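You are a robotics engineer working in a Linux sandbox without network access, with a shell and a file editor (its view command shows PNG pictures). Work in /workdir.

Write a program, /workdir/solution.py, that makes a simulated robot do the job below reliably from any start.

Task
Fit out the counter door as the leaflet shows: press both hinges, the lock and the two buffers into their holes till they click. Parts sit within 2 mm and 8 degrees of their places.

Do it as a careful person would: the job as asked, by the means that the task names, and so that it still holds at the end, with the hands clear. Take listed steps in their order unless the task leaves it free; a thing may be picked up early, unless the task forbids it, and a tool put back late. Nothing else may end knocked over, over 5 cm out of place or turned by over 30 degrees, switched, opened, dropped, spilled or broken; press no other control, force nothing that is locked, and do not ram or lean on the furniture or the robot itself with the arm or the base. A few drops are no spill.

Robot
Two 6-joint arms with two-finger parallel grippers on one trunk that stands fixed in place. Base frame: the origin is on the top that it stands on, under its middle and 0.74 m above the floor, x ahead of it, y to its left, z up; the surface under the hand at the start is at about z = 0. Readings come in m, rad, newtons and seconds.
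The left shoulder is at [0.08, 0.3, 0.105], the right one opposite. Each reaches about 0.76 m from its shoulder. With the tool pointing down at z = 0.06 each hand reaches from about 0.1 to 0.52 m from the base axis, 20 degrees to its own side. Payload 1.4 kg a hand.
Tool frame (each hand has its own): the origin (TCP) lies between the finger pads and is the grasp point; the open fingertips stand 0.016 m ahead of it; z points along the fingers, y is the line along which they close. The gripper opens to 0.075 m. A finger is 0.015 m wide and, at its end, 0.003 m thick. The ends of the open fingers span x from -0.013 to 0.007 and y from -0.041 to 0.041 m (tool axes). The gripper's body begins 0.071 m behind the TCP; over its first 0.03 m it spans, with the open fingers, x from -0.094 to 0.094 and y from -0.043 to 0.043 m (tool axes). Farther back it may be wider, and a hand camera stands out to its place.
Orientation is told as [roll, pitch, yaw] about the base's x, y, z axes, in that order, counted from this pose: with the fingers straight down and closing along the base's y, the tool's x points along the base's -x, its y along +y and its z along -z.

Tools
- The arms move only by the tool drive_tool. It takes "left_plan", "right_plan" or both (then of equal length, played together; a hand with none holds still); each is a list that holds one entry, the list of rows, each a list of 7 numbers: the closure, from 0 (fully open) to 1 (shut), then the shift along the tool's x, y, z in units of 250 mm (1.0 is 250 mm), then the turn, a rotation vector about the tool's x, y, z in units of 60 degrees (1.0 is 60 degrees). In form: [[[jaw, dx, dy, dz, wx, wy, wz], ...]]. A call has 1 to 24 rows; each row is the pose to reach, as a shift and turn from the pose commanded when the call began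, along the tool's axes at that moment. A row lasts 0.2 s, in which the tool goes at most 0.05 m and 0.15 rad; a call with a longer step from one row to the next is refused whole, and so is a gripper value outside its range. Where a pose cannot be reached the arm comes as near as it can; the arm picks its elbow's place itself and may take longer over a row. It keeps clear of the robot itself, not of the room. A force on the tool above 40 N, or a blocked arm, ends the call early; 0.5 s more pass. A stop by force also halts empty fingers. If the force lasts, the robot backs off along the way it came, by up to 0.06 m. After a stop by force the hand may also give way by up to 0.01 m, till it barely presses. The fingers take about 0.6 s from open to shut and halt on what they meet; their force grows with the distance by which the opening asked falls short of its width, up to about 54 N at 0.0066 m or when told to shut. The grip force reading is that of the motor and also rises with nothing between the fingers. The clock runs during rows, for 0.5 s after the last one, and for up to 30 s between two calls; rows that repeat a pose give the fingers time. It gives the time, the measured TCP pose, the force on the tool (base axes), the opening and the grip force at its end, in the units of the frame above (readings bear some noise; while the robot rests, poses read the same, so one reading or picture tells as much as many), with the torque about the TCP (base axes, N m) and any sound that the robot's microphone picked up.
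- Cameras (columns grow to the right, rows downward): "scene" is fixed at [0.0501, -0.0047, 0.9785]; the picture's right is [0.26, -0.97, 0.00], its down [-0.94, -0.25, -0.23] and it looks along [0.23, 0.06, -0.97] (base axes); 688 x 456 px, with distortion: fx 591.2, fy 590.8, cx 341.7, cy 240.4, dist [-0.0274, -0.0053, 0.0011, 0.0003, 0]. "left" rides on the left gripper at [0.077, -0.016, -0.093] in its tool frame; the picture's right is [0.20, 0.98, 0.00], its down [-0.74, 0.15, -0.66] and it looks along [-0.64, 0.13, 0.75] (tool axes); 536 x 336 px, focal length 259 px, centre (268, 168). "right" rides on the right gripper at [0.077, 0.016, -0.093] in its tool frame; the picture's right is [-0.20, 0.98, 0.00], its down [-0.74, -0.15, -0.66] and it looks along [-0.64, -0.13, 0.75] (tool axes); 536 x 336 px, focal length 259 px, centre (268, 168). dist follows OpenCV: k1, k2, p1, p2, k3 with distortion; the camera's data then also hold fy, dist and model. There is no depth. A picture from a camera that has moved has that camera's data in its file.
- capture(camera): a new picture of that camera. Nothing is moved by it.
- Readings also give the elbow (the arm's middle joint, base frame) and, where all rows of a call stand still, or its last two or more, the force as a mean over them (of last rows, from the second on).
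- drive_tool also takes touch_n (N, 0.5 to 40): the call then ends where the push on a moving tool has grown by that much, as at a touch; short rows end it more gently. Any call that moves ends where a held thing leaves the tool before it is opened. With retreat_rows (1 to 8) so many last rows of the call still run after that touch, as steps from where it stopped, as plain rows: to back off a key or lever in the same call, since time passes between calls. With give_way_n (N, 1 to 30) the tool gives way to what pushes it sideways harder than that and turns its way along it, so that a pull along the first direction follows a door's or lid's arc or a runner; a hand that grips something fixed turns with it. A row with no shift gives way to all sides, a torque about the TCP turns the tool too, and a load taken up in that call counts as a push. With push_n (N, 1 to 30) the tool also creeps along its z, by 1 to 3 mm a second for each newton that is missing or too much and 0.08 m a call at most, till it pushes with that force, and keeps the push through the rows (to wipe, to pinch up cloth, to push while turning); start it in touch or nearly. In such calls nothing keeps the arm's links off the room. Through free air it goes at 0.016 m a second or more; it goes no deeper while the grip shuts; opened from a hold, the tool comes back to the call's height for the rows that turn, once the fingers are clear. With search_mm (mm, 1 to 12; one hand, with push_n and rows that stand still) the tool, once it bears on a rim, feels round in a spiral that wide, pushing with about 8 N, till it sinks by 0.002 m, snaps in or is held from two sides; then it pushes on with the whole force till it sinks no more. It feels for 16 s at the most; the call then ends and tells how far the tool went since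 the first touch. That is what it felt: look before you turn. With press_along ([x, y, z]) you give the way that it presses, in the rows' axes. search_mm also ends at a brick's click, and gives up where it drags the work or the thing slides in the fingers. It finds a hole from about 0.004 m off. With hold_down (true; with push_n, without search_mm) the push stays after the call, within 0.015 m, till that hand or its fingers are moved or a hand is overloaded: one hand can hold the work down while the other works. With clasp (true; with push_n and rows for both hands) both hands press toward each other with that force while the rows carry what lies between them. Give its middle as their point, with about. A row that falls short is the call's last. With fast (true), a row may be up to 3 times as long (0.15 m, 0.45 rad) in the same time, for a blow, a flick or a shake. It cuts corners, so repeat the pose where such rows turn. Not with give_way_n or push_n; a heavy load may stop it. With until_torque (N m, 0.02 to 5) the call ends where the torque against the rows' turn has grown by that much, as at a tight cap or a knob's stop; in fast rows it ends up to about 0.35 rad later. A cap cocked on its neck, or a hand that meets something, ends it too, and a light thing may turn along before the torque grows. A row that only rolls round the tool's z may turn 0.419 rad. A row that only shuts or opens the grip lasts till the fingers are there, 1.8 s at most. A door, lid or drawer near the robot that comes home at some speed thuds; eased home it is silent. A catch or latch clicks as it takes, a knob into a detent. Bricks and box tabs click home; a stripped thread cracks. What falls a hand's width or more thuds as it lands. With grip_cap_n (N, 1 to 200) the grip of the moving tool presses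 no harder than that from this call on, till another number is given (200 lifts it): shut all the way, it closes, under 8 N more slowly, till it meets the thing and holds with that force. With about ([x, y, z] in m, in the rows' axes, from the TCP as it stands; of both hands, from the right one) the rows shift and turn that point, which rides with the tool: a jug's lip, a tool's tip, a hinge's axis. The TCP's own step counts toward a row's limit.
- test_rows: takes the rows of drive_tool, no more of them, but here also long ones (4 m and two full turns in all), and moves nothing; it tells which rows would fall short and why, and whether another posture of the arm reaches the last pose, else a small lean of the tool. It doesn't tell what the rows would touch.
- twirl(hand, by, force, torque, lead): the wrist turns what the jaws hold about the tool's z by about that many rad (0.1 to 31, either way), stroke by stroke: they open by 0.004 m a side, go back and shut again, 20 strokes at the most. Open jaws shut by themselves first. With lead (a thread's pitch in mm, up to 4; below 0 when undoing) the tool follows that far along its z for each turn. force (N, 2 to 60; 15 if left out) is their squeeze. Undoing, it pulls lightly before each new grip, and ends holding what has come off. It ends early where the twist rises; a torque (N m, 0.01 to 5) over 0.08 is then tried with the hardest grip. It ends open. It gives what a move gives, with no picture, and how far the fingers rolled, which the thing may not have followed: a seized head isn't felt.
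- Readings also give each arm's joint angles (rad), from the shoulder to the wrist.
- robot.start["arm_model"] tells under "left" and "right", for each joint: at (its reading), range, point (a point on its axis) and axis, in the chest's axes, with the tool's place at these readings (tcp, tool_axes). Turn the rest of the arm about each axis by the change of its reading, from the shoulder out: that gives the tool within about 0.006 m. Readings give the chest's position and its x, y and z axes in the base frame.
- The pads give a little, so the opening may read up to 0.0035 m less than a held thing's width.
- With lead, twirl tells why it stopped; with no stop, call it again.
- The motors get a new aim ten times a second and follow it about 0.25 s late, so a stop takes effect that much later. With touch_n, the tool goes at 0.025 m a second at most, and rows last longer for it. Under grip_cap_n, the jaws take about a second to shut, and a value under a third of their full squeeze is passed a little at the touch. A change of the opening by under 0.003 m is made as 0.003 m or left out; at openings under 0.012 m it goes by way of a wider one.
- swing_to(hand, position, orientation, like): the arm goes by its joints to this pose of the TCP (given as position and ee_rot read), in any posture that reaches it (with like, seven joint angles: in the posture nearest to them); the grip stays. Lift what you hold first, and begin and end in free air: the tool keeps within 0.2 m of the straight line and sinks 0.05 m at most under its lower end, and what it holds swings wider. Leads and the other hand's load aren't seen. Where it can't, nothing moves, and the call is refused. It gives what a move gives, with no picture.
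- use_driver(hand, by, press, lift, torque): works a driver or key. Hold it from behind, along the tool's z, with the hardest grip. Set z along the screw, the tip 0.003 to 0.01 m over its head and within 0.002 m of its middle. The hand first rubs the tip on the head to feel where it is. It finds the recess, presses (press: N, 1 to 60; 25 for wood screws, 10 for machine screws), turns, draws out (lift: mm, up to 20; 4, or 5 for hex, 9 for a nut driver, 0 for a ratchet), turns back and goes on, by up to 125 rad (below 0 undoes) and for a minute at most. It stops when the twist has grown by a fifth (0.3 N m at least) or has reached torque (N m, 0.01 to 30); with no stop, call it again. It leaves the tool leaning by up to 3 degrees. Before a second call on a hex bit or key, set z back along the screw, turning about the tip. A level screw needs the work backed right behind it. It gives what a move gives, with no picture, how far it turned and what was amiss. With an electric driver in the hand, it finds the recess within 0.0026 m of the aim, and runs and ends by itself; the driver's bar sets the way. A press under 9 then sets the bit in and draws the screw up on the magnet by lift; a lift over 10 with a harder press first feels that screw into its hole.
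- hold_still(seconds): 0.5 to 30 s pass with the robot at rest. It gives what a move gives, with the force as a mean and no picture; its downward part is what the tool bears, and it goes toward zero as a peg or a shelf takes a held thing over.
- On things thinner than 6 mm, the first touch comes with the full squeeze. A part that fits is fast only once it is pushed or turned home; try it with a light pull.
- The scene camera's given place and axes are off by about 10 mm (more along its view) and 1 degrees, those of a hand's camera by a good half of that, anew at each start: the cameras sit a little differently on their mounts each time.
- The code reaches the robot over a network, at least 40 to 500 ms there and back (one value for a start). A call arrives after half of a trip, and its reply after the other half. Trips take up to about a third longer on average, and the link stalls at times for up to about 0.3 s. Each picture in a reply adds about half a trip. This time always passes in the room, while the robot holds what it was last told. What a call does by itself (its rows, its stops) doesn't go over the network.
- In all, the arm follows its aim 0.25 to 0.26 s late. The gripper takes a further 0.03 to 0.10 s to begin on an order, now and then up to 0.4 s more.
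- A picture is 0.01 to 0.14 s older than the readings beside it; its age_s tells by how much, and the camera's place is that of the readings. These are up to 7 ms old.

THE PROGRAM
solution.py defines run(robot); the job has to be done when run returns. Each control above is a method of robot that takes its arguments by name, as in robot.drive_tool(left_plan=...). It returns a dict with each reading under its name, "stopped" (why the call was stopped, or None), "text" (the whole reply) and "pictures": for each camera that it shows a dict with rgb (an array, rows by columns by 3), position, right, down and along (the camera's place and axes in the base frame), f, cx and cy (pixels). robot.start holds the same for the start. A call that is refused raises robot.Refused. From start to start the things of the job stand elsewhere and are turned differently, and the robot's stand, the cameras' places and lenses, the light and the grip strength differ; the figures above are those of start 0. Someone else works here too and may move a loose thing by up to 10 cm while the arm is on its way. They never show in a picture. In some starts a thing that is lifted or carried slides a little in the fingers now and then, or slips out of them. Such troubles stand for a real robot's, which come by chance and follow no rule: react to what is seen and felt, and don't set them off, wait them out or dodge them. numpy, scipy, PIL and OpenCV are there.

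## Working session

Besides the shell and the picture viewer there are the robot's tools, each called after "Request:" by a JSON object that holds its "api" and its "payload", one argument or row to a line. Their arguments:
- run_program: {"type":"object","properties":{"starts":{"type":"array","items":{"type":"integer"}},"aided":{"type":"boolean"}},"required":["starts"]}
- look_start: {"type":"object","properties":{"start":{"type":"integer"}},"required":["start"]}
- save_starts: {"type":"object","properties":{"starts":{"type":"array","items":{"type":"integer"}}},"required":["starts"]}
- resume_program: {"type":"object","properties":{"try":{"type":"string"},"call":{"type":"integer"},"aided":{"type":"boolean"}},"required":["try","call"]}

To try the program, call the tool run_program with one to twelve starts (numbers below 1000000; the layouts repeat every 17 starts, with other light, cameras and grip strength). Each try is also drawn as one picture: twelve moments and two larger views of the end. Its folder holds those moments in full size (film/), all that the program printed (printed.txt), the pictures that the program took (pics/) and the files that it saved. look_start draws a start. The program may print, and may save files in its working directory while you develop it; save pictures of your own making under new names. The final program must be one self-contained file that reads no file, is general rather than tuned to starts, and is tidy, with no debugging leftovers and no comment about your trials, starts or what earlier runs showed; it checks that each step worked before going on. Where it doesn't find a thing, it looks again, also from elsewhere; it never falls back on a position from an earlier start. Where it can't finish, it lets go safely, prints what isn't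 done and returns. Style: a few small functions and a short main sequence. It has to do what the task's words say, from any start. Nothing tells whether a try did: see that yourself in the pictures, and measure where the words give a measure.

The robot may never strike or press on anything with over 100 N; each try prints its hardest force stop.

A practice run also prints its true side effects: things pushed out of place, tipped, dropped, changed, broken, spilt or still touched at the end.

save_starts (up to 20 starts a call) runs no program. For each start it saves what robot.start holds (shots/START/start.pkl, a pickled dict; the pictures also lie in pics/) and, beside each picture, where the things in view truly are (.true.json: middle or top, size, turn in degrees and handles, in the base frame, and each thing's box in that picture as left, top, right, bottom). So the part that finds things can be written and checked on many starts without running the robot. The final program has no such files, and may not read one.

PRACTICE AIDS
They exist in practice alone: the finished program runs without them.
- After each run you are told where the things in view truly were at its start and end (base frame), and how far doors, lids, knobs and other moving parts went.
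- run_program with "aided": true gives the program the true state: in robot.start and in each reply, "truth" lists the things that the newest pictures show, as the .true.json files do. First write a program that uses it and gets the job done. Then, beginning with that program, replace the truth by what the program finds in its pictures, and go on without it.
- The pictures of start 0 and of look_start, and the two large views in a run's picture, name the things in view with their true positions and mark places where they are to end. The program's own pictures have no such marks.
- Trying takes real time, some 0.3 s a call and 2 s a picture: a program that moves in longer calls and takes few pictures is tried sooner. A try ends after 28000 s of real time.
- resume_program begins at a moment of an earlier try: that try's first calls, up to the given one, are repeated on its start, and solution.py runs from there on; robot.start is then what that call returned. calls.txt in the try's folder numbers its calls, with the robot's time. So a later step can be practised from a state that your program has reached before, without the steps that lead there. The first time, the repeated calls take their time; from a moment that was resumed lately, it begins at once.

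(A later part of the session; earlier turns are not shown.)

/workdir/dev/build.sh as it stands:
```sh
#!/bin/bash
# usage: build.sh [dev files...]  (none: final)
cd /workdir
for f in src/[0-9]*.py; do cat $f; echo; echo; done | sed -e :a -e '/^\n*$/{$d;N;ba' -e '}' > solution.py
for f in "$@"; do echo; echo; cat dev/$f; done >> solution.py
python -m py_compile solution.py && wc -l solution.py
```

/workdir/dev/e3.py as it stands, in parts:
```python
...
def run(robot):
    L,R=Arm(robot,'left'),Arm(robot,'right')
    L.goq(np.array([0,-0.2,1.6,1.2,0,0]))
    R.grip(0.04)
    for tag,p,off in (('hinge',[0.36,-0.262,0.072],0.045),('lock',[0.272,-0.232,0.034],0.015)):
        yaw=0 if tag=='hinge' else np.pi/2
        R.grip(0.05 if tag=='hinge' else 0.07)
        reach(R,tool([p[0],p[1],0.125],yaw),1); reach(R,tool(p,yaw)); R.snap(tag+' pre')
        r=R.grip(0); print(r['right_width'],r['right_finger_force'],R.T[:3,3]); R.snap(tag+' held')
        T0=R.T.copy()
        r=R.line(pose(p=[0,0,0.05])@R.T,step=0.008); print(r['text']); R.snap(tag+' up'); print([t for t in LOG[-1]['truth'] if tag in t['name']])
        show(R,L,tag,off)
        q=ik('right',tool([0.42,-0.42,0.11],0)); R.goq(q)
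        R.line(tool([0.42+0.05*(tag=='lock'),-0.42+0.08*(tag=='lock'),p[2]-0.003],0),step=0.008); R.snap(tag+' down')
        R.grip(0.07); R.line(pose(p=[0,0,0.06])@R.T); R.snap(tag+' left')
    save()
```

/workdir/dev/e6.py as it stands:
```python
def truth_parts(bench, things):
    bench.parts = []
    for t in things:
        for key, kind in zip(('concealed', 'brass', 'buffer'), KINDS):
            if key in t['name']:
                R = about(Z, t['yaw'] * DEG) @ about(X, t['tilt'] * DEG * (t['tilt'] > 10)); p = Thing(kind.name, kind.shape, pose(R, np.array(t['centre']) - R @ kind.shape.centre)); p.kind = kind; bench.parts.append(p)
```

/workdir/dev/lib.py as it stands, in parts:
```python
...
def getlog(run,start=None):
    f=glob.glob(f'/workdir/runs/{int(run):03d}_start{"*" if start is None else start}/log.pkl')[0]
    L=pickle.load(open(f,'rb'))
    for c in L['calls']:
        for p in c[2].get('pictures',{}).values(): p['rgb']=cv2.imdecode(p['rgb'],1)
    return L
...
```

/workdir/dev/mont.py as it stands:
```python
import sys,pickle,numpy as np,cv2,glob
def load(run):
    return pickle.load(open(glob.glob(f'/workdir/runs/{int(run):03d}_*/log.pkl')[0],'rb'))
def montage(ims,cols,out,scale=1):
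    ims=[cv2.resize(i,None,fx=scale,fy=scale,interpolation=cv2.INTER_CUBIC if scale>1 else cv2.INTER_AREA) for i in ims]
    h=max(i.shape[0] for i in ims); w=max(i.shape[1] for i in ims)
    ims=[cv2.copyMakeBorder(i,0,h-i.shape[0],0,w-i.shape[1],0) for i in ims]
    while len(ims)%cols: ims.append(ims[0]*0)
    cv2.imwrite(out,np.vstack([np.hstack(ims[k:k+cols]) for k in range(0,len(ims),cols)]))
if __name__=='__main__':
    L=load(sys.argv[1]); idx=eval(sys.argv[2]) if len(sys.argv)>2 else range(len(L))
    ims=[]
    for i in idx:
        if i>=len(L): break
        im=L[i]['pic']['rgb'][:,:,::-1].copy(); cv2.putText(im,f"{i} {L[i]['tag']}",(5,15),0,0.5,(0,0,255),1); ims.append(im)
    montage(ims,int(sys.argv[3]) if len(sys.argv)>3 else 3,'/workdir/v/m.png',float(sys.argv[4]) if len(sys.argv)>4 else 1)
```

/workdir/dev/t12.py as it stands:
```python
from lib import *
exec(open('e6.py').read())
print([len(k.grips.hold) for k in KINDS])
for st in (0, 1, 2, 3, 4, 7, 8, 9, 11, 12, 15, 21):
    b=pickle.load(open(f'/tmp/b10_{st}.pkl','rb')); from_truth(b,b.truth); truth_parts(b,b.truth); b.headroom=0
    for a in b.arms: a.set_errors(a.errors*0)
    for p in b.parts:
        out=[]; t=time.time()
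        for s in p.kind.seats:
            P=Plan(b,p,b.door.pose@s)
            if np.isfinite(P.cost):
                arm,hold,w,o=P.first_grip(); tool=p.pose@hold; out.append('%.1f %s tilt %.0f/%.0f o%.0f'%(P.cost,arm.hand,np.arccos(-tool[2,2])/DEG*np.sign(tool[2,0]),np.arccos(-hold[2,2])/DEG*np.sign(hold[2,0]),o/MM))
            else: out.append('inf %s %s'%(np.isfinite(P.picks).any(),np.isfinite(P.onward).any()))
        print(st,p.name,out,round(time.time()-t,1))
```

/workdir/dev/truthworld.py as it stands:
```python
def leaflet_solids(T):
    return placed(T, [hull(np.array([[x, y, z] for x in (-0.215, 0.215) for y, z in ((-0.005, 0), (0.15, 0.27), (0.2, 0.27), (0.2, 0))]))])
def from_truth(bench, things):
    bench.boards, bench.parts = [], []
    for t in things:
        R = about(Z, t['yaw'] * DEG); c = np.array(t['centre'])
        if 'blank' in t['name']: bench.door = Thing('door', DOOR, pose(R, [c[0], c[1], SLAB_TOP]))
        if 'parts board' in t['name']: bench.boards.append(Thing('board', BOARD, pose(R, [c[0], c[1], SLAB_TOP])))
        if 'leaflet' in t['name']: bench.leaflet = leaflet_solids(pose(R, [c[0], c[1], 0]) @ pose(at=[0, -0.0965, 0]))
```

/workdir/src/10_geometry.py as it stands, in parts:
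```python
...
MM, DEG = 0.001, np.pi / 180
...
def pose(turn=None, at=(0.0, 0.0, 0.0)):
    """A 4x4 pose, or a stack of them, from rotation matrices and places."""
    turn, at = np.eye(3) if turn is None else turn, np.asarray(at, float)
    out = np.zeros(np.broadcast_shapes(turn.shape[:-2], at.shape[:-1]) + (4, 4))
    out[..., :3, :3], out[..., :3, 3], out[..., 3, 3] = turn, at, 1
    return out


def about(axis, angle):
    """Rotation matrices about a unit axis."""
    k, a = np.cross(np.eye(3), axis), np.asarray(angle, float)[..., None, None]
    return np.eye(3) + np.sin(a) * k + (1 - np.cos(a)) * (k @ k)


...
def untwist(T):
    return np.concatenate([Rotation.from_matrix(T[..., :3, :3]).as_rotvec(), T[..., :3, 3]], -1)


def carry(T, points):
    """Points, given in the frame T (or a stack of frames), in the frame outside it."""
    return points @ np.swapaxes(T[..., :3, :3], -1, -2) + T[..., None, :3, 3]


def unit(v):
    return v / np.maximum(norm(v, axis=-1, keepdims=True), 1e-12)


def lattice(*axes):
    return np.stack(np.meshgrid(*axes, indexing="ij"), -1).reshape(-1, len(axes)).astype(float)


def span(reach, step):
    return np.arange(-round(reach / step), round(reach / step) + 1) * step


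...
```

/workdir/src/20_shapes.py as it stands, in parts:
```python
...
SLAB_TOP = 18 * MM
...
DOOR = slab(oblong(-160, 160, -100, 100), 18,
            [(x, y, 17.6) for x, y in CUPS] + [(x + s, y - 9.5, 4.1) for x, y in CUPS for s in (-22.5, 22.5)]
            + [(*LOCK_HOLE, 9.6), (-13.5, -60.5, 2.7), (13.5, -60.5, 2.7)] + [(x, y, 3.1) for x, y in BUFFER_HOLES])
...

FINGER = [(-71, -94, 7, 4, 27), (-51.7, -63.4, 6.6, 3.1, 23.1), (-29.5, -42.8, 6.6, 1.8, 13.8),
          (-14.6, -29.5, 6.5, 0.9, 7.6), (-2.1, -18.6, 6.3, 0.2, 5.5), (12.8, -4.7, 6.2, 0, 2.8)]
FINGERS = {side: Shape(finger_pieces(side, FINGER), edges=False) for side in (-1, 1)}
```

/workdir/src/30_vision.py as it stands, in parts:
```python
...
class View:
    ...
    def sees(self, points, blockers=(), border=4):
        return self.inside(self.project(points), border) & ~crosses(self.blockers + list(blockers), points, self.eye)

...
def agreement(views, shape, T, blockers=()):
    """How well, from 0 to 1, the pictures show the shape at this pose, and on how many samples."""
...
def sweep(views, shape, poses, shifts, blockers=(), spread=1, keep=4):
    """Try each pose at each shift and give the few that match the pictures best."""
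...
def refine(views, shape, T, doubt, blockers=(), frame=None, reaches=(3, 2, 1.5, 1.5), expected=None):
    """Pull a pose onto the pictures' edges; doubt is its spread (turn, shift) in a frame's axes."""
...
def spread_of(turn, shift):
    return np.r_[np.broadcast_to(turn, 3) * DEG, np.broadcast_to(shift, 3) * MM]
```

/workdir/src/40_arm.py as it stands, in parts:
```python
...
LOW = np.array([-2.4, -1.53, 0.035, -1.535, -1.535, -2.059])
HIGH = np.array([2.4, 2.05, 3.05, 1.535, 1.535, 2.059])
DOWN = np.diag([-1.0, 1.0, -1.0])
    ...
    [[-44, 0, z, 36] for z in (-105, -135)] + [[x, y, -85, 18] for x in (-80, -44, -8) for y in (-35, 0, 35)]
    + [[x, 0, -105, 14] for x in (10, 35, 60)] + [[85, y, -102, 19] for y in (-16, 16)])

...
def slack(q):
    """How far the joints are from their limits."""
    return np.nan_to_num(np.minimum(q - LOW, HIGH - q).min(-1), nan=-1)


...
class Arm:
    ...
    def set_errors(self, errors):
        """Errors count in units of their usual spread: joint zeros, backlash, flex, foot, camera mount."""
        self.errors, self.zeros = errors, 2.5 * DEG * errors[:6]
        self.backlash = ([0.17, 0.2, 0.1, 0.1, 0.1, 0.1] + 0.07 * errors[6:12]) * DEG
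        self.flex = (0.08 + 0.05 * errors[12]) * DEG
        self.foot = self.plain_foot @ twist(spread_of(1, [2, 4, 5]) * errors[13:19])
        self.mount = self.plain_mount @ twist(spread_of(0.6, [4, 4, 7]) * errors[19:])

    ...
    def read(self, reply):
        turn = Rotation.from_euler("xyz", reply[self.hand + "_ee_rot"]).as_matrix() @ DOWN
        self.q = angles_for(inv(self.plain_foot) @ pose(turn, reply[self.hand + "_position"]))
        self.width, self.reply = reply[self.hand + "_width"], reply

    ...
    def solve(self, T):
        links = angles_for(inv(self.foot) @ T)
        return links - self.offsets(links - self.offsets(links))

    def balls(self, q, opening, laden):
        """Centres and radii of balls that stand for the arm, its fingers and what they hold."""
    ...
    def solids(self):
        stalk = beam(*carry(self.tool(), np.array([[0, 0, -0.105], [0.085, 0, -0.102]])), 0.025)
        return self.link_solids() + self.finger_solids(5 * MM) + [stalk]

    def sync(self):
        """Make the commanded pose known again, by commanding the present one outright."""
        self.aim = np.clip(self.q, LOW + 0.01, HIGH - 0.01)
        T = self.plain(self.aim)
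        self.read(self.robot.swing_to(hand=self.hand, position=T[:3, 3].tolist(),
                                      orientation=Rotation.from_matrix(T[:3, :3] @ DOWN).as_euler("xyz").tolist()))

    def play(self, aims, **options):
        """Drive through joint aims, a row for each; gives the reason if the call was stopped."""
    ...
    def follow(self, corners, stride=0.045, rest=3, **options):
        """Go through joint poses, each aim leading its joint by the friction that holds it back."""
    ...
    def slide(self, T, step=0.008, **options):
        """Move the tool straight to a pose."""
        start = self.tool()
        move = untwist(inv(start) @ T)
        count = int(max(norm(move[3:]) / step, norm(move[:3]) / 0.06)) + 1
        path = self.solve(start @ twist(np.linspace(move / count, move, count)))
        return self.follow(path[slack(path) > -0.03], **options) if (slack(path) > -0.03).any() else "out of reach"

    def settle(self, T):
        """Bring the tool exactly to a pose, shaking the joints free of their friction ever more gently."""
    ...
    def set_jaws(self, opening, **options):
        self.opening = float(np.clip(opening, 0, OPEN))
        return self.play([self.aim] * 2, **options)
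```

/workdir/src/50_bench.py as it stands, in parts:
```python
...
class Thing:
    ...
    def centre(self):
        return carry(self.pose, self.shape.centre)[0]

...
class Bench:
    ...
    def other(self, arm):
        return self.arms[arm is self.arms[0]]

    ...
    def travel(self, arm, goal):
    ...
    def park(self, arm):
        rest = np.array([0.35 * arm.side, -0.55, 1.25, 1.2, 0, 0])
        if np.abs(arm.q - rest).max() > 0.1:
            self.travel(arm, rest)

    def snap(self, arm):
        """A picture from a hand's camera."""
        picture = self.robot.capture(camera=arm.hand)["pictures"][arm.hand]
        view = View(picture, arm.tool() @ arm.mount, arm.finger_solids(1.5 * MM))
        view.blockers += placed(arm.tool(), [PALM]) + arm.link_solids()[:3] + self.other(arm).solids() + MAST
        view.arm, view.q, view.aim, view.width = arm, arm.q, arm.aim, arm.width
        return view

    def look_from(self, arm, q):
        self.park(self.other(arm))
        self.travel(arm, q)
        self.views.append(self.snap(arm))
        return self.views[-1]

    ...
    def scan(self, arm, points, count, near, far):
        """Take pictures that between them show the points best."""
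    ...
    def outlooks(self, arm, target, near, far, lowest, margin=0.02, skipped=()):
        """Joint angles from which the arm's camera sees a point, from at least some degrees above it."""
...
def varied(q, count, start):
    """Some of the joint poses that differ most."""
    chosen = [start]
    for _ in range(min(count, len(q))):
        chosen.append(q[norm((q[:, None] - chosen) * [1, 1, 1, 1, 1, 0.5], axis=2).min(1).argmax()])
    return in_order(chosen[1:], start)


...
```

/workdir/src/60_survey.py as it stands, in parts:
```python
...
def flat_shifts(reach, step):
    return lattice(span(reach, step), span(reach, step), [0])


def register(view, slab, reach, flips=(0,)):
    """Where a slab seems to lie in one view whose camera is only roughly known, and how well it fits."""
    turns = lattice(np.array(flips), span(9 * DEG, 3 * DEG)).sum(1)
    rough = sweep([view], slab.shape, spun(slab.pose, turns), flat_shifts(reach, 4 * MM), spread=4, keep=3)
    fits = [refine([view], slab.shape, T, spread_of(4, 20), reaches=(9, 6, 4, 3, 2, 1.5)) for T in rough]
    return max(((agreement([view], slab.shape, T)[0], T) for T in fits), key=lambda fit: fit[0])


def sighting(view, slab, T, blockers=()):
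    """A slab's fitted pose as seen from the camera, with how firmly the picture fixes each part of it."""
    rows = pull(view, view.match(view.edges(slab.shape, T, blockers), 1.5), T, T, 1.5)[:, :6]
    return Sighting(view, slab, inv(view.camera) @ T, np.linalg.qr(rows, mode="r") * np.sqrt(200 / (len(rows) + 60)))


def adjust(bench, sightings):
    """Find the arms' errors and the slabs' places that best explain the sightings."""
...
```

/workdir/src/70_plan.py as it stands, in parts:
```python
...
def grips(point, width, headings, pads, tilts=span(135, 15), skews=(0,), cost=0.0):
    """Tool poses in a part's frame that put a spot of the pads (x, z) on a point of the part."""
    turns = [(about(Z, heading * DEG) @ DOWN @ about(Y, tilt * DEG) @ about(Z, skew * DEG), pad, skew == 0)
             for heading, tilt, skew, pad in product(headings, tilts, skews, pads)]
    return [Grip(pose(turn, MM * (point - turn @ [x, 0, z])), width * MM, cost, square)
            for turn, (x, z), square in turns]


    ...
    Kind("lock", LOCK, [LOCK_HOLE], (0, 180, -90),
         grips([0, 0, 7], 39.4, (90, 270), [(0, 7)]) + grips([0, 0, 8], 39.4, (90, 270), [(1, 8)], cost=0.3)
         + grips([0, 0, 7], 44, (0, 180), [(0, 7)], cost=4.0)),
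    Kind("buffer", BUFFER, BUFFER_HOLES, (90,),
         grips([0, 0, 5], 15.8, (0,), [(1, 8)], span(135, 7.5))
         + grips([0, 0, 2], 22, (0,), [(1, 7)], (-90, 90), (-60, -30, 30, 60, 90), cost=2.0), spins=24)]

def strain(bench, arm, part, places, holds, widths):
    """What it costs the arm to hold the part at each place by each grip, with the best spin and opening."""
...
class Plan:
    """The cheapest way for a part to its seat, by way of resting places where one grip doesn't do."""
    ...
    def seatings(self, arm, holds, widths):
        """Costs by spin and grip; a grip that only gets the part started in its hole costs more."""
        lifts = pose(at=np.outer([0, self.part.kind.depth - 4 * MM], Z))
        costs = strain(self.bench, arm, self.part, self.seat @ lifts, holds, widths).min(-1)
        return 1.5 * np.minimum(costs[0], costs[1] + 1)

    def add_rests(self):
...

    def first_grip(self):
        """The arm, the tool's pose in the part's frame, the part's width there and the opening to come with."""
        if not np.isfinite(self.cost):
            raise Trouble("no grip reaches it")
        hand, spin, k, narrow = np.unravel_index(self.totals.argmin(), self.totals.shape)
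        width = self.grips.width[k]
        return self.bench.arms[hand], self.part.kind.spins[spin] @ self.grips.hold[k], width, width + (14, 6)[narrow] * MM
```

```bash
cd /workdir; sed -i 's/grips(\[0, 0, 5\], 15.8, (0,), \[(1, 8)\], span(135, 7.5))/grips([0, 0, 5], 15.8, (0,), [(2, 9)], span(135, 7.5))/; s/(0,), \[(1, 7)\], (-90, 90)/(0,), [(1, 8)], (-90, 90)/' src/70_plan.py; cd dev; cat > t13.py <<'E'
from lib import *
exec(open('e6.py').read())
b=pickle.load(open(f'/tmp/b10_0.pkl','rb')); from_truth(b,b.truth); truth_parts(b,b.truth); b.headroom=0
for a in b.arms: a.set_errors(a.errors*0)
p=b.parts[3]; P=Plan(b,p,b.door.pose@p.kind.seats[0]); g=p.kind.grips
for k,h in enumerate(g.hold):
    print(round(np.arccos(-h[2,2])/DEG*np.sign(h[2,0])),g.seats[k],P.picks[:,:,k].min((1,2)),P.onward[:,k],P.seatings(b.arms[0],g.hold,g.width)[:,k].min())
E
python t13.py; python t12.py | grep -v -E "^(0|2|3|4|7|8|9|11|21) (hinge|lock)"
```

```text
-135 True [inf inf] [16.41 17.45] inf
-128 True [inf inf] [16.06 17.1 ] inf
-120 True [inf inf] [15.75 16.79] inf
-112 True [inf inf] [15.5  16.54] inf
-105 True [3.39  inf] [15.35 16.39] inf
-98 True [1.76  inf] [15.28 16.18] inf
-90 True [1.21  inf] [15.32 16.05] inf
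-82 True [1.15  inf] [15.69 16.19] inf
-75 True [1.42  inf] [16.2  16.28] inf
-68 True [1.88  inf] [16.72 16.5 ] inf
-60 True [2.59  inf] [17.53 17.08] inf
-52 True [inf inf] [6.95 5.22] 6.952581212167885
-45 True [inf inf] [5.22 4.58] 5.218271979157096
-38 True [inf inf] [4.75 4.01] 4.75460149329266
-30 True [inf inf] [4.39 3.57] 4.390998158617484
-23 True [inf inf] [4.16 3.25] 4.156514147790306
-15 True [inf inf] [4.04 3.05] 4.0389056038661275
-8 True [inf inf] [4.08 2.98] 4.075275256227161
0 True [inf inf] [3.93 2.93] 3.933741278959209
8 True [inf inf] [4.04 2.98] 4.038542197589528
15 True [inf inf] [4.29 3.21] 4.287446507898653
23 True [inf inf] [4.64 3.53] 4.64161199787719
30 True [inf inf] [5.09 4.03] 5.0856778710059185
38 True [inf inf] [5.66 4.62] 5.658440552701878
45 True [2.98  inf] [17.22  5.41] inf
52 True [2.63  inf] [16.85 16.04] inf
60 True [2.34  inf] [16.54 15.73] inf
68 True [2.06  inf] [16.26 15.48] inf
75 True [1.79  inf] [16.   15.33] inf
82 True [1.57  inf] [15.82 15.26] inf
90 True [2.41  inf] [15.73 15.29] inf
98 True [inf inf] [15.92 15.61] inf
105 True [inf inf] [16.18 16.09] inf
112 True [inf inf] [16.6  16.94] inf
120 True [inf inf] [17.34 18.13] inf
128 True [inf inf] [inf inf] inf
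135 True [inf inf] [inf inf] inf
-90 False [inf inf] [15.44 15.29] inf
-90 False [inf inf] [15.48 15.37] inf
-90 False [3.2 inf] [15.42 16.2 ] inf
-90 False [inf inf] [15.34 15.6 ] inf
-90 False [inf inf] [15.42 15.47] inf
90 False [inf inf] [15.56 15.33] inf
90 False [inf inf] [16.04 15.41] inf
90 False [inf inf] [15.67 15.47] inf
90 False [inf inf] [15.29 15.44] inf
90 False [inf inf] [15.38 15.37] inf
[192, 76, 47]
0 buffer ['16.5 left tilt 0/-90 o30', '17.8 left tilt 0/-90 o30'] 1.3
0 buffer ['inf False True', 'inf False True'] 1.3
1 hinge ['4.5 left tilt -30/-30 o29', '3.5 left tilt -30/-30 o29'] 0.1
1 hinge ['2.9 right tilt -15/-15 o29', '2.6 left tilt -15/-15 o29'] 0.0
1 lock ['inf False True'] 0.2
1 buffer ['inf False True', 'inf False True'] 1.1
1 buffer ['21.2 right tilt -15/90 o36', '20.3 right tilt -15/90 o36'] 1.1
2 buffer ['17.5 right tilt 0/-90 o30', '17.6 right tilt 0/-90 o30'] 1.3
3 buffer ['inf False True', 'inf False True'] 1.2
3 buffer ['19.3 right tilt 0/90 o36', '19.6 right tilt 0/90 o36'] 1.2
4 buffer ['16.5 left tilt 0/90 o30', '17.6 left tilt 0/90 o30'] 1.2
4 buffer ['16.3 right tilt 0/-90 o30', '17.3 right tilt 0/-90 o30'] 1.2
7 buffer ['17.0 left tilt 0/90 o30', '17.0 left tilt 0/90 o30'] 1.2
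7 buffer ['inf False True', 'inf False True'] 1.2
8 buffer ['17.5 left tilt 0/-90 o30', '17.5 left tilt 8/-82 o30'] 1.3
8 buffer ['19.4 right tilt -8/82 o22', '18.9 right tilt -8/82 o22'] 1.3
9 buffer ['20.3 right tilt 5/-120 o30', '20.0 right tilt 5/-120 o30'] 1.1
11 buffer ['16.7 left tilt -8/-98 o30', '16.8 left tilt -8/-98 o30'] 1.2
11 buffer ['19.4 right tilt -0/90 o36', '19.5 right tilt -0/90 o36'] 1.4
12 hinge ['inf False True', 'inf False True'] 1.2
12 hinge ['8.1 right tilt 31/-60 o29', '14.4 left tilt -31/60 o29'] 0.6
12 lock ['4.5 left tilt 0/0 o53'] 0.0
12 buffer ['inf False True', 'inf False True'] 1.3
12 buffer ['inf False True', 'inf False True'] 1.2
15 hinge ['2.8 left tilt -15/-15 o29', '3.1 left tilt -15/-15 o29'] 0.0
15 hinge ['14.5 right tilt -46/45 o29', '15.1 right tilt -46/45 o29'] 0.8
15 buffer ['16.7 left tilt -8/-98 o30', '17.7 left tilt -8/-98 o30'] 1.1
15 buffer ['inf False True', 'inf False True'] 1.2
21 buffer ['16.5 left tilt 0/90 o30', '17.6 left tilt 0/90 o30'] 1.2
21 buffer ['16.3 right tilt 0/-90 o30', '17.3 right tilt 0/-90 o30'] 1.5
```

```bash
cd /workdir; cat > src/80_handle.py <<'E'
# ---------------------------------------------------------------- taking, placing and pressing

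def raised(T, height):
    return pose(at=np.multiply.outer(height, Z)) @ T


def go_above(bench, arm, tool, height):
    """Travel to over a tool pose, as near to this height as the arm allows."""
    q = arm.solve(raised(tool, np.linspace(height, 0, 12)))
    bench.park(bench.other(arm))
    bench.travel(arm, np.clip(q[np.argmax(slack(q) > -0.08)], LOW + 0.02, HIGH - 0.02))


def best_fit(views, shape, poses, shifts, doubt, blockers, **options):
    fits = [refine(views, shape, T, doubt, blockers, **options) for T in sweep(views, shape, poses, shifts, blockers, keep=3)]
    return max(((agreement(views, shape, T, blockers)[0], T) for T in fits), key=lambda fit: fit[0])


def see_in_hand(bench, arm, view):
    """Fit the held part, which can have slid along the pads and turned between them."""
    part, tool = arm.load, arm.tool()
    turned = tool @ pose(about(Y, span(16 * DEG, 4 * DEG))) @ part.in_hand
    shifts = lattice(span(6 * MM, MM), [0], span(6 * MM, MM)) @ tool[:3, :3].T
    score, part.pose = best_fit([view], part.shape, turned, shifts, spread_of([0.7, 4, 0.7], [2, 0.5, 2]),
                                bench.blockers(part), frame=tool)
    part.in_hand = inv(tool) @ part.pose
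    return score


def see_door(bench, view, near):
    """The door's pose as this view has it, which takes up what is left of the arm's errors."""
    blockers = [s for part in bench.parts for s in part.solids(MM)]
    frame = pose(at=near[:3, 3])
    T = refine([view], DOOR, bench.door.pose, spread_of([0.3, 0.3, 2], [4, 4, 1]), blockers, frame, (8, 5, 3, 2, 1.5))
    return agreement([view], DOOR, T, blockers)[0], T


def pick(bench, arm, part, hold, width, opening):
    tool = part.pose @ hold
    tips = carry(tool, FINGERS[1].skin)[:, 2].min()
    arm.opening = opening
    go_above(bench, arm, tool, carry(part.pose, part.shape.corners)[:, 2].max() - tips + 12 * MM)
    view = bench.snap(arm)
    score, part.pose = best_fit([view] + part.views, part.shape, part.pose[None], flat_shifts(4 * MM, MM), spread_of(2, 2), bench.blockers(part))
    tool = part.pose @ hold
    arm.slide(tool, step=0.006)
    arm.settle(tool)
    arm.set_jaws(0)
    arm.play([arm.aim] * 3)
    print("pick", part.name, round(score, 2), untwist(inv(tool) @ arm.tool()) / spread_of(1, 1), arm.width, arm.reply[arm.hand + "_finger_force"])
    part.in_hand = inv(arm.tool()) @ part.pose
    arm.load = part
    arm.slide(raised(arm.tool(), 0.035), step=0.005)
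    before = part.in_hand
    score = see_in_hand(bench, arm, bench.snap(arm))
    print(" in hand", round(score, 2), untwist(part.in_hand @ inv(before)) / spread_of(1, 1), arm.width)
E
cat >> dev/e6.py <<'E'
def quick_survey(robot):
    bench = Bench(robot); from_truth(bench, robot.start['truth']); truth_parts(bench, robot.start['truth'])
    for arm in bench.arms:
        arm.sync(); arm.follow([np.r_[arm.q[0], -0.55, 0.9, 1.5, 0, 0]])
    seen = []
    for arm in bench.arms[::-1]:
        for goal in varied(bench.outlooks(arm, bench.door.pose[:3, 3], 0.22, 0.36, 45), 6, arm.q):
            v = bench.look_from(arm, goal)
            score, T = register(v, bench.door, 0.04)
            if score > 0.5: seen.append(sighting(v, bench.door, T))
    adjust(bench, seen)
    for arm, board in zip(bench.arms, sorted(bench.boards, key=lambda b: -b.pose[1, 3])):
        bench.scan(arm, carry(board.pose, lattice(span(0.13, 0.026), span(0.16, 0.026), [0.004])), 3, 0.22, 0.33)
    for it in range(2):
        seen = []
        for v in bench.views:
            for slab in bench.slabs:
                T = refine([v], slab.shape, slab.pose, spread_of(2, 8), reaches=(10, 6, 4, 2, 1.5)); a, c = agreement([v], slab.shape, T)
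                if a > .55 and c > 50: seen.append(sighting(v, slab, T))
        adjust(bench, seen)
    bench.headroom = 0.0
    for p in bench.parts:
        p.views = sorted([v for v in bench.views if v.sees(p.centre[None], bench.blockers(p), 20)[0]], key=lambda v: norm(v.eye - p.centre))[:3]
        yaws = np.arange(0, 360, 15) * DEG if p.name == 'buffer' else span(4 * DEG, 2 * DEG)
        C = pose(at=p.centre)
        s, p.pose = best_fit(p.views, p.shape, C @ pose(about(Z, yaws)) @ inv(C) @ p.pose, flat_shifts(15 * MM, MM), spread_of([1, 1, 5], [3, 3, 1]), bench.blockers(p))
        print(p.name, round(s, 2), (p.centre - C[:3, 3]) / MM)
    return bench
E
cat > dev/e7.py <<'E'
def run(robot):
    bench = quick_survey(robot)
    arm = bench.arms[0]; arm.opening = 0.016
    D = bench.door.pose
    for tilt in (0, 20, 30, 38, 45, 52, -20, -30, -40, -47, -54, -60):
        # tilt>0: camera up
        R = about(Z, np.arange(0, 360, 10) * DEG) @ DOWN @ about(Y, tilt * DEG)
        flat = R[:, :, 0] * [1, 1, 0]
        tools = pose(R, D[:3, 3] + unit(flat) * 0.05 * np.sign(tilt) + 0.02 * Z)
        q = arm.solve(tools); ok = np.minimum(slack(q), slack(arm.solve(raised(tools, 0.03))))
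        k = np.argmax(np.minimum(ok, 0.3))
        if ok[k] < 0.03: print(tilt, 'no reach'); continue
        tool = tools[k]; c, r = arm.balls(q[k], 0.016, False); low = (c[:, 2] - r).min() - SLAB_TOP
        tool = raised(tool, -low)
        go_above(bench, arm, tool, 0.02); arm.settle(raised(tool, 0.012))
        st = arm.slide(raised(tool, -0.02), step=0.002, touch_n=6)
        T1 = arm.tool(); f1 = arm.reply['left_ft_force']
        arm.play([arm.aim] * 2); v = bench.snap(arm); s, Td = see_door(bench, v, arm.tool())
        T = inv(Td) @ arm.tool(); c, r = arm.balls(arm.q, 0.016, False); h = carry(inv(Td), c)[:, 2] - r
        print(tilt, 'tilt %.1f tcp height %.1f (stop %.1f) model gap %.1f at %d fingers %.1f door %.2f dz %.1f' % (np.arcsin(T[2, 0]) / DEG, T[2, 3] / MM, (T1[2, 3] - SLAB_TOP) / MM, h.min() / MM, h.argmin(), h[r == 0].min() / MM, s, (Td[2, 3] - SLAB_TOP) / MM), f1, (st or '')[:150 if tilt == 0 else 30])
        arm.slide(raised(arm.tool(), 0.03))
E
python - <<'E'
import numpy as np
exec(open('/workdir/dev/lib.py').read().split('from mont')[0])
print((DOWN@about(Y,.3))[:,0])
E
dev/build.sh truthworld.py e6.py e7.py wrap.py
```

```text
[-0.95533649  0.          0.29552021]
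1087 solution.py
```

Request:
{"api": "run_program", "payload": {
  "starts": [0],
  "aided": true
}}

```text
start 0: the program ran to its end; ended at 329 s after 133 calls; force stops 0; side effects: none; picture: runs/011_start0/film.png
truly, at the start (base frame, m): counter door blank middle [0.247, 0.026, 0.009], turned 22.0 degrees; concealed hinge middle [0.366, 0.27, 0.046], turned 2.0 degrees; concealed hinge middle [0.36, -0.255, 0.046], turned -180.0 degrees; brass cupboard lock middle [0.272, -0.232, 0.016], turned 0.0 degrees; door buffer middle [0.266, 0.342, 0.008], turned -149.0 degrees; door buffer middle [0.219, -0.247, 0.008], turned 112.0 degrees; hinge parts board middle [0.326, 0.268, 0.009], turned -88.0 degrees; lock parts board middle [0.32, -0.255, 0.009], turned -90.0 degrees; counter door leaflet middle [0.572, 0.037, 0.133], turned -88.0 degrees
truly, at the end (base frame, m): counter door blank middle [0.247, 0.026, 0.009], turned 22.0 degrees; concealed hinge middle [0.366, 0.27, 0.046], turned 2.0 degrees; concealed hinge middle [0.36, -0.255, 0.046], turned -180.0 degrees; brass cupboard lock middle [0.272, -0.232, 0.016], turned 0.0 degrees; door buffer middle [0.266, 0.342, 0.008], turned -149.0 degrees; door buffer middle [0.219, -0.247, 0.008], turned 112.0 degrees; hinge parts board middle [0.326, 0.268, 0.009], turned -88.0 degrees; counter door leaflet middle [0.572, 0.037, 0.133], turned -88.0 degrees; lock parts board middle [0.32, -0.255, 0.009], turned -90.0 degrees
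hinge 0.71 [ 2.65 -4.56 -0.11]
hinge 0.77 [-3.22 -2.55  0.32]
lock 0.0 [-15. -15.   0.]
buffer 0.73 [ 3.2  -2.89 -0.43]
buffer 0.74 [-2.71 -0.87 -0.14]
0 tilt 0.2 tcp height 14.3 (stop 13.8) model gap 1.4 at 33 fingers 1.4 door 0.88 dz -0.4 [0.2, 0.5, 0.8] stopped in row 9 (left hand): the force on the tool changed by as much as was asked; the commanded pose now lies on the row's line, as far along as th
20 tilt 20.9 tcp height 15.9 (stop 15.7) model gap 2.1 at 33 fingers 2.1 door 0.88 dz -0.2 [0.2, 0.3, 1.9] stopped in row 10 (left hand):
30 tilt 30.7 tcp height 16.0 (stop 15.7) model gap 2.6 at 74 fingers 2.6 door 0.87 dz -0.4 [-0.6, -0.2, 0.6] stopped in row 11 (left hand):
38 tilt 38.4 tcp height 16.0 (stop 15.7) model gap 2.8 at 74 fingers 2.8 door 0.88 dz -0.5 [-0.2, 0.5, 2.0] stopped in row 11 (left hand):
45 tilt 45.1 tcp height 27.7 (stop 27.5) model gap 11.3 at 64 fingers 11.3 door 0.89 dz -0.3 [-0.1, -0.3, 1.4] stopped in row 5 (left hand): 
52 tilt 52.4 tcp height 40.7 (stop 40.5) model gap 9.5 at 64 fingers 9.5 door 0.88 dz -0.3 [0.7, -0.3, 0.7] stopped in row 5 (left hand): 
-20 tilt -20.0 tcp height 15.4 (stop 14.9) model gap 1.2 at 76 fingers 1.2 door 0.86 dz -0.5 [-0.4, 2.1, 1.4] stopped in row 12 (left hand):
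-30 tilt -29.5 tcp height 15.4 (stop 15.0) model gap 1.1 at 35 fingers 1.1 door 0.85 dz -0.6 [-1.2, -0.1, 2.2] stopped in row 10 (left hand):
-40 tilt -40.7 tcp height 14.9 (stop 14.4) model gap 1.1 at 76 fingers 1.1 door 0.77 dz -0.4 [-1.0, -0.1, 0.1] stopped in row 12 (left hand):
-47 tilt -50.7 tcp height 14.4 (stop 13.3) model gap -7.0 at 22 fingers 0.8 door 0.57 dz -1.0 [0.0, -0.2, 0.6] stopped in row 18 (left hand):
-54 tilt -53.8 tcp height 17.2 (stop 16.4) model gap -10.1 at 21 fingers 4.6 door 0.50 dz -0.7 [-1.1, 0.9, 2.9] stopped in row 17 (left hand):
-60 tilt -60.2 tcp height 33.6 (stop 33.1) model gap -8.6 at 22 fingers 21.7 door 0.56 dz -1.1 [1.1, 0.6, 2.4] stopped in row 16 (left hand):
cpu 11 s, sim 328 s, calls 133, pictures 30
```

```bash
cd /workdir/dev; python - <<'E'
from lib import *
L=getlog(11,0); n=0
for c in L['calls']:
    if c[2].get('stopped'):
        n+=1
        if n in(1,10): print(c[2]['text']); print({k:v for k,v in c[2].items() if k not in('text','truth') and not k.startswith('right')})
E
```

```text
clock: 184.2
left_position: [0.2444, 0.0303, 0.0368]
left_ee_rot: [-0.003, 0.038, 0.017]
left_ft_force: [0.2, 0.5, 0.8]
left_moment: [-0.02, -0.03, 0.01]
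left_width: 0.0155
left_finger_force: 0.1
left_joint angles: [0.852, 0.379, 0.0, 1.735, 1.051, 1.539, 0.869]
left_elbow: [0.1371, 0.2119, 0.3499]
right_position: [0.2531, -0.3715, 0.4388]
right_ee_rot: [0.003, -1.248, -0.358]
right_ft_force: [-0.1, -0.1, -0.1]
right_moment: [0.0, -0.03, 0.0]
right_width: 0.075
right_finger_force: 0.0
right_joint angles: [-0.358, -0.552, 0.0, 1.243, 1.201, 1.567, 0.0]
right_elbow: [-0.0513, -0.2589, 0.3301]
left joints allow a turn about the tool's z of: [3.142, -1.047]
chest position: [-0.0, -0.0, 0.105]
chest axes: [[1.0, 0.0, 0.0], [0.0, 1.0, 0.0], [0.0, 0.0, 1.0]]
stopped in row 9 (left hand): the force on the tool changed by as much as was asked; the commanded pose now lies on the row's line, as far along as the tool got
{'stopped': "stopped in row 9 (left hand): the force on the tool changed by as much as was asked; the commanded pose now lies on the row's line, as far along as the tool got", 'clock': 184.2, 'left_position': [0.2444, 0.0303, 0.0368], 'left_ee_rot': [-0.003, 0.038, 0.017], 'left_ft_force': [0.2, 0.5, 0.8], 'left_moment': [-0.02, -0.03, 0.01], 'left_width': 0.0155, 'left_finger_force': 0.1, 'left_joint angles': [0.852, 0.379, 0.0, 1.735, 1.051, 1.539, 0.869], 'left_elbow': [0.1371, 0.2119, 0.3499], "left joints allow a turn about the tool's z of": [3.142, -1.047], 'chest position': [-0.0, -0.0, 0.105], 'chest axes': [[1.0, 0.0, 0.0], [0.0, 1.0, 0.0], [0.0, 0.0, 1.0]], 'stopped in row 9 (left hand)': "the force on the tool changed by as much as was asked; the commanded pose now lies on the row's line, as far along as the tool got", 'pictures': {}}
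clock: 298.1
left_position: [0.309, 0.0195, 0.0315]
left_ee_rot: [-0.103, -0.852, 0.1]
left_ft_force: [0.0, -0.2, 0.6]
left_moment: [0.01, -0.01, -0.01]
left_width: 0.0155
left_finger_force: 0.2
left_joint angles: [1.063, 0.143, 0.0, 2.204, 0.255, 2.274, 0.915]
left_elbow: [0.0881, 0.2491, 0.366]
right_position: [0.2528, -0.3721, 0.4388]
right_ee_rot: [0.004, -1.248, -0.361]
right_ft_force: [-0.7, 0.1, -0.8]
right_moment: [0.0, -0.01, 0.01]
right_width: 0.075
right_finger_force: 0.1
right_joint angles: [-0.361, -0.552, 0.0, 1.244, 1.201, 1.566, 0.0]
right_elbow: [-0.0508, -0.2581, 0.3301]
left joints allow a turn about the tool's z of: [3.142, -1.047]
chest position: [-0.0, -0.0, 0.105]
chest axes: [[1.0, 0.0, 0.0], [0.0, 1.0, 0.0], [0.0, 0.0, 1.0]]
stopped in row 18 (left hand): the force on the tool changed by as much as was asked; the commanded pose now lies on the row's line, as far along as the tool got
{'stopped': "stopped in row 18 (left hand): the force on the tool changed by as much as was asked; the commanded pose now lies on the row's line, as far along as the tool got", 'clock': 298.1, 'left_position': [0.309, 0.0195, 0.0315], 'left_ee_rot': [-0.103, -0.852, 0.1], 'left_ft_force': [0.0, -0.2, 0.6], 'left_moment': [0.01, -0.01, -0.01], 'left_width': 0.0155, 'left_finger_force': 0.2, 'left_joint angles': [1.063, 0.143, 0.0, 2.204, 0.255, 2.274, 0.915], 'left_elbow': [0.0881, 0.2491, 0.366], "left joints allow a turn about the tool's z of": [3.142, -1.047], 'chest position': [-0.0, -0.0, 0.105], 'chest axes': [[1.0, 0.0, 0.0], [0.0, 1.0, 0.0], [0.0, 0.0, 1.0]], 'stopped in row 18 (left hand)': "the force on the tool changed by as much as was asked; the commanded pose now lies on the row's line, as far along as the tool got", 'pictures': {}}
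```

```bash
cd /workdir; python - <<'E'
def sub(f,a,b):
    s=open(f).read(); assert a in s,(f,a); open(f,'w').write(s.replace(a,b,1))
s=open('src/20_shapes.py').read(); a=s.index('FINGER = ['); b=s.index('FINGERS =')
s=s[:a]+'''FINGER = [(-71, -94, 7, 4, 27), (-55, -94, 6.6, 3.1, 24), (-29.5, -62, 6.6, 1.8, 13.8),
          (-14.6, -43.5, 6.5, 0.9, 7.6), (-2.1, -28, 6.3, 0.2, 5.5), (14.3, -7.5, 6.3, 0, 2.8)]
'''+s[b:]; open('src/20_shapes.py','w').write(s)
sub('src/40_arm.py','[[85, y, -102, 19] for y in (-16, 16)]','[[85, y, -109, 16] for y in (-24, 0, 24)]')
sub('src/40_arm.py','[[x, 0, -105, 14] for x in (10, 35, 60)]','[[x, 0, -108, 14] for x in (10, 35, 60)]')
sub('src/70_plan.py','grips([0, 0, 5], 15.8, (0,), [(2, 9)], span(135, 7.5))','grips([0, 0, 7], 15.8, (0,), [(2, 9.5)], np.r_[span(135, 15), -52, -39, 35, 39])')
sub('src/70_plan.py','(0,), [(1, 8)], (-90, 90)','(0,), [(0, 9)], (-90, 90)')
sub('src/70_plan.py','[(0, 7)]) + grips([0, 0, 8], 39.4, (90, 270), [(1, 8)], cost=0.3)','[(-1, 9)]) + grips([0, 0, 9], 39.4, (90, 270), [(0, 9)], cost=0.3)')
sub('src/70_plan.py','(0, 180), [(0, 7)]','(0, 180), [(0, 9)]')
sub('dev/e6.py','v.sees(p.centre[None], bench','v.sees(p.centre[None] + 0.008 * Z, bench')
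sub('src/70_plan.py','''    def first_grip(self):''','''    def best_place(self, arm):
        """Where the part should go from the grip that holds it: its seat, or else a rest; and whether it is the seat."""
        hold, width = inv(self.part.in_hand)[None], np.array([arm.width])
        seatings = self.seatings(arm, hold, width)[:, 0]
        if np.isfinite(seatings).any():
            return self.seat @ self.part.kind.spins[seatings.argmin()], True
        if not len(self.rests):
            self.add_rests()
        costs = strain(self.bench, arm, self.part, raised(self.rests, MM), hold, width)[:, :, 0].min(-1) + self.values[:, None]
        rest, spin = np.unravel_index(costs.argmin(), costs.shape)
        return self.rests[rest] @ self.part.kind.spins[spin], False

    def first_grip(self):''')
E
cd dev; python t13.py | grep True; python t12.py | grep -v -E "^(0|2|3|4|7|8|9|11|21) (hinge|lock)"
```

```text
-135 True [inf inf] [inf inf] inf
-120 True [inf inf] [inf inf] inf
-105 True [2.26  inf] [inf inf] inf
-90 True [1.2 inf] [inf inf] inf
-75 True [inf inf] [inf inf] inf
-60 True [inf inf] [10.92  7.98] 10.918828427564812
-45 True [inf inf] [5.04 4.39] 5.040821204564403
-30 True [inf inf] [4.25 3.42] 4.249310604156337
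-15 True [inf inf] [3.94 2.94] 3.937696680322147
0 True [inf inf] [3.28 2.22] 3.2808802320127697
15 True [inf inf] [4.25 3.16] 4.248005305592333
30 True [inf inf] [5.18 4.11] 5.176263000104505
45 True [3.58  inf] [ inf 5.96] inf
60 True [3.7 inf] [inf inf] inf
75 True [3.03  inf] [inf inf] inf
90 True [1.84  inf] [inf inf] inf
105 True [inf inf] [inf inf] inf
120 True [inf inf] [inf inf] inf
135 True [inf inf] [inf inf] inf
-52 True [inf inf] [5.9  4.98] 5.9011648962374315
-39 True [inf inf] [4.68 3.94] 4.6750359453415
35 True [inf inf] [5.65 4.58] 5.652592508494958
39 True [3.83  inf] [6.59 5.08] 6.592138834650557
[183, 76, 33]
0 buffer ['10.4 left tilt -51/39 o30', '10.8 left tilt -51/39 o30'] 0.1
0 buffer ['inf False True', 'inf False True'] 1.1
1 hinge ['4.5 left tilt -30/-30 o29', '3.6 left tilt -30/-30 o29'] 0.0
1 hinge ['2.9 right tilt -15/-15 o29', '2.7 left tilt -15/-15 o29'] 0.0
1 lock ['inf False True'] 0.2
1 buffer ['inf False True', 'inf False True'] 0.9
1 buffer ['21.9 left tilt -15/-90 o36', '20.9 left tilt -15/-90 o36'] 0.9
2 buffer ['17.8 right tilt 0/-90 o30', '18.4 right tilt 0/-90 o30'] 0.9
3 buffer ['inf False True', 'inf False True'] 1.0
3 buffer ['20.1 right tilt 0/90 o36', '20.3 right tilt 0/90 o36'] 0.9
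4 buffer ['17.3 left tilt 0/-90 o30', '18.4 left tilt 0/-90 o30'] 0.9
4 buffer ['16.8 right tilt 0/-90 o30', '18.0 right tilt 0/-90 o30'] 0.9
7 buffer ['17.8 left tilt 0/90 o30', '17.8 left tilt 0/90 o30'] 1.1
7 buffer ['4.2 right tilt 0/0 o30', '5.5 right tilt 0/0 o30'] 0.2
8 buffer ['18.3 left tilt 0/-90 o30', '18.1 left tilt 0/-90 o30'] 1.2
8 buffer ['20.7 right tilt 0/90 o22', '19.8 right tilt 0/90 o22'] 0.9
9 buffer ['21.9 right tilt 5/-120 o30', '21.4 right tilt 5/-120 o30'] 0.9
11 buffer ['17.9 left tilt 0/-90 o30', '18.2 left tilt 0/-90 o30'] 0.9
11 buffer ['20.1 right tilt -0/90 o36', '20.3 right tilt -0/-90 o36'] 0.9
12 hinge ['inf False True', 'inf False True'] 0.8
12 hinge ['24.0 right tilt -1/90 o29', '24.2 right tilt -1/90 o29'] 0.8
12 lock ['4.2 left tilt 0/0 o53'] 0.0
12 buffer ['inf False True', 'inf False True'] 0.9
12 buffer ['inf False True', 'inf False True'] 0.9
15 hinge ['2.8 left tilt -15/-15 o29', '3.1 left tilt -15/-15 o29'] 0.1
15 hinge ['24.3 right tilt -1/90 o29', '24.9 right tilt -1/90 o29'] 0.8
15 buffer ['9.0 right tilt -51/39 o30', '9.9 right tilt -51/39 o30'] 0.1
15 buffer ['inf False True', 'inf False True'] 0.8
21 buffer ['17.3 left tilt 0/-90 o30', '18.4 left tilt 0/-90 o30'] 1.0
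21 buffer ['16.8 right tilt 0/-90 o30', '18.0 right tilt 0/-90 o30'] 0.9
```

```bash
cd /workdir; cat > dev/e8.py <<'E'
def extra(reply):
    return [l for l in reply['text'].split('\n') if not l.startswith(('left', 'right', 'chest', 'clock'))]
def rel(arm, part, seat):
    return untwist(inv(seat) @ arm.tool() @ part.in_hand) / spread_of(1, 1)
def insert(bench, arm, part, place):
    local = inv(bench.door.pose) @ place
    go_above(bench, arm, place @ inv(part.in_hand), part.kind.depth + 0.018)
    for h in (0.008, 0.003, None):
        view = bench.snap(arm)
        s = see_in_hand(bench, arm, view); sd, door = see_door(bench, view, place); place = door @ local
        print('  seen %.2f %.2f' % (s, sd), rel(arm, part, place))
        if h: arm.settle(raised(place, part.kind.depth + h) @ inv(part.in_hand))
    t = arm.reply['clock']
    down = inv(arm.tool())[:3, :3] @ -Z
    arm.play([arm.aim] * 3, push_n=25, search_mm=4, press_along=down.tolist())
    print('  search %.1f s' % (arm.reply['clock'] - t), rel(arm, part, place), arm.reply[arm.hand + '_ft_force'], extra(arm.reply))
    view = bench.snap(arm)
    s = see_in_hand(bench, arm, view); sd, door = see_door(bench, view, place); place = door @ local
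    print('  seen %.2f %.2f' % (s, sd), rel(arm, part, place))
    arm.set_jaws(arm.width + 0.012); arm.load = None
    arm.sync(); arm.slide(raised(arm.tool(), 0.04)); bench.snap(arm)
def run(robot):
    bench = quick_survey(robot)
    for kind in KINDS:
        free = list(kind.seats)
        for part in [p for p in bench.parts if p.kind is kind]:
            plans = [Plan(bench, part, bench.door.pose @ s) for s in free]; k = int(np.argmin([p.cost for p in plans])); plan = plans[k]
            if plan.cost > 12: print(part.name, 'skipped'); continue
            free.pop(k)
            arm, hold, width, opening = plan.first_grip()
            pick(bench, arm, part, hold, width, opening)
            place, seats = plan.best_place(arm)
            if not seats: print('no seat'); return
            insert(bench, arm, part, place)
E
dev/build.sh truthworld.py e6.py e8.py wrap.py
```

```text
1112 solution.py
```

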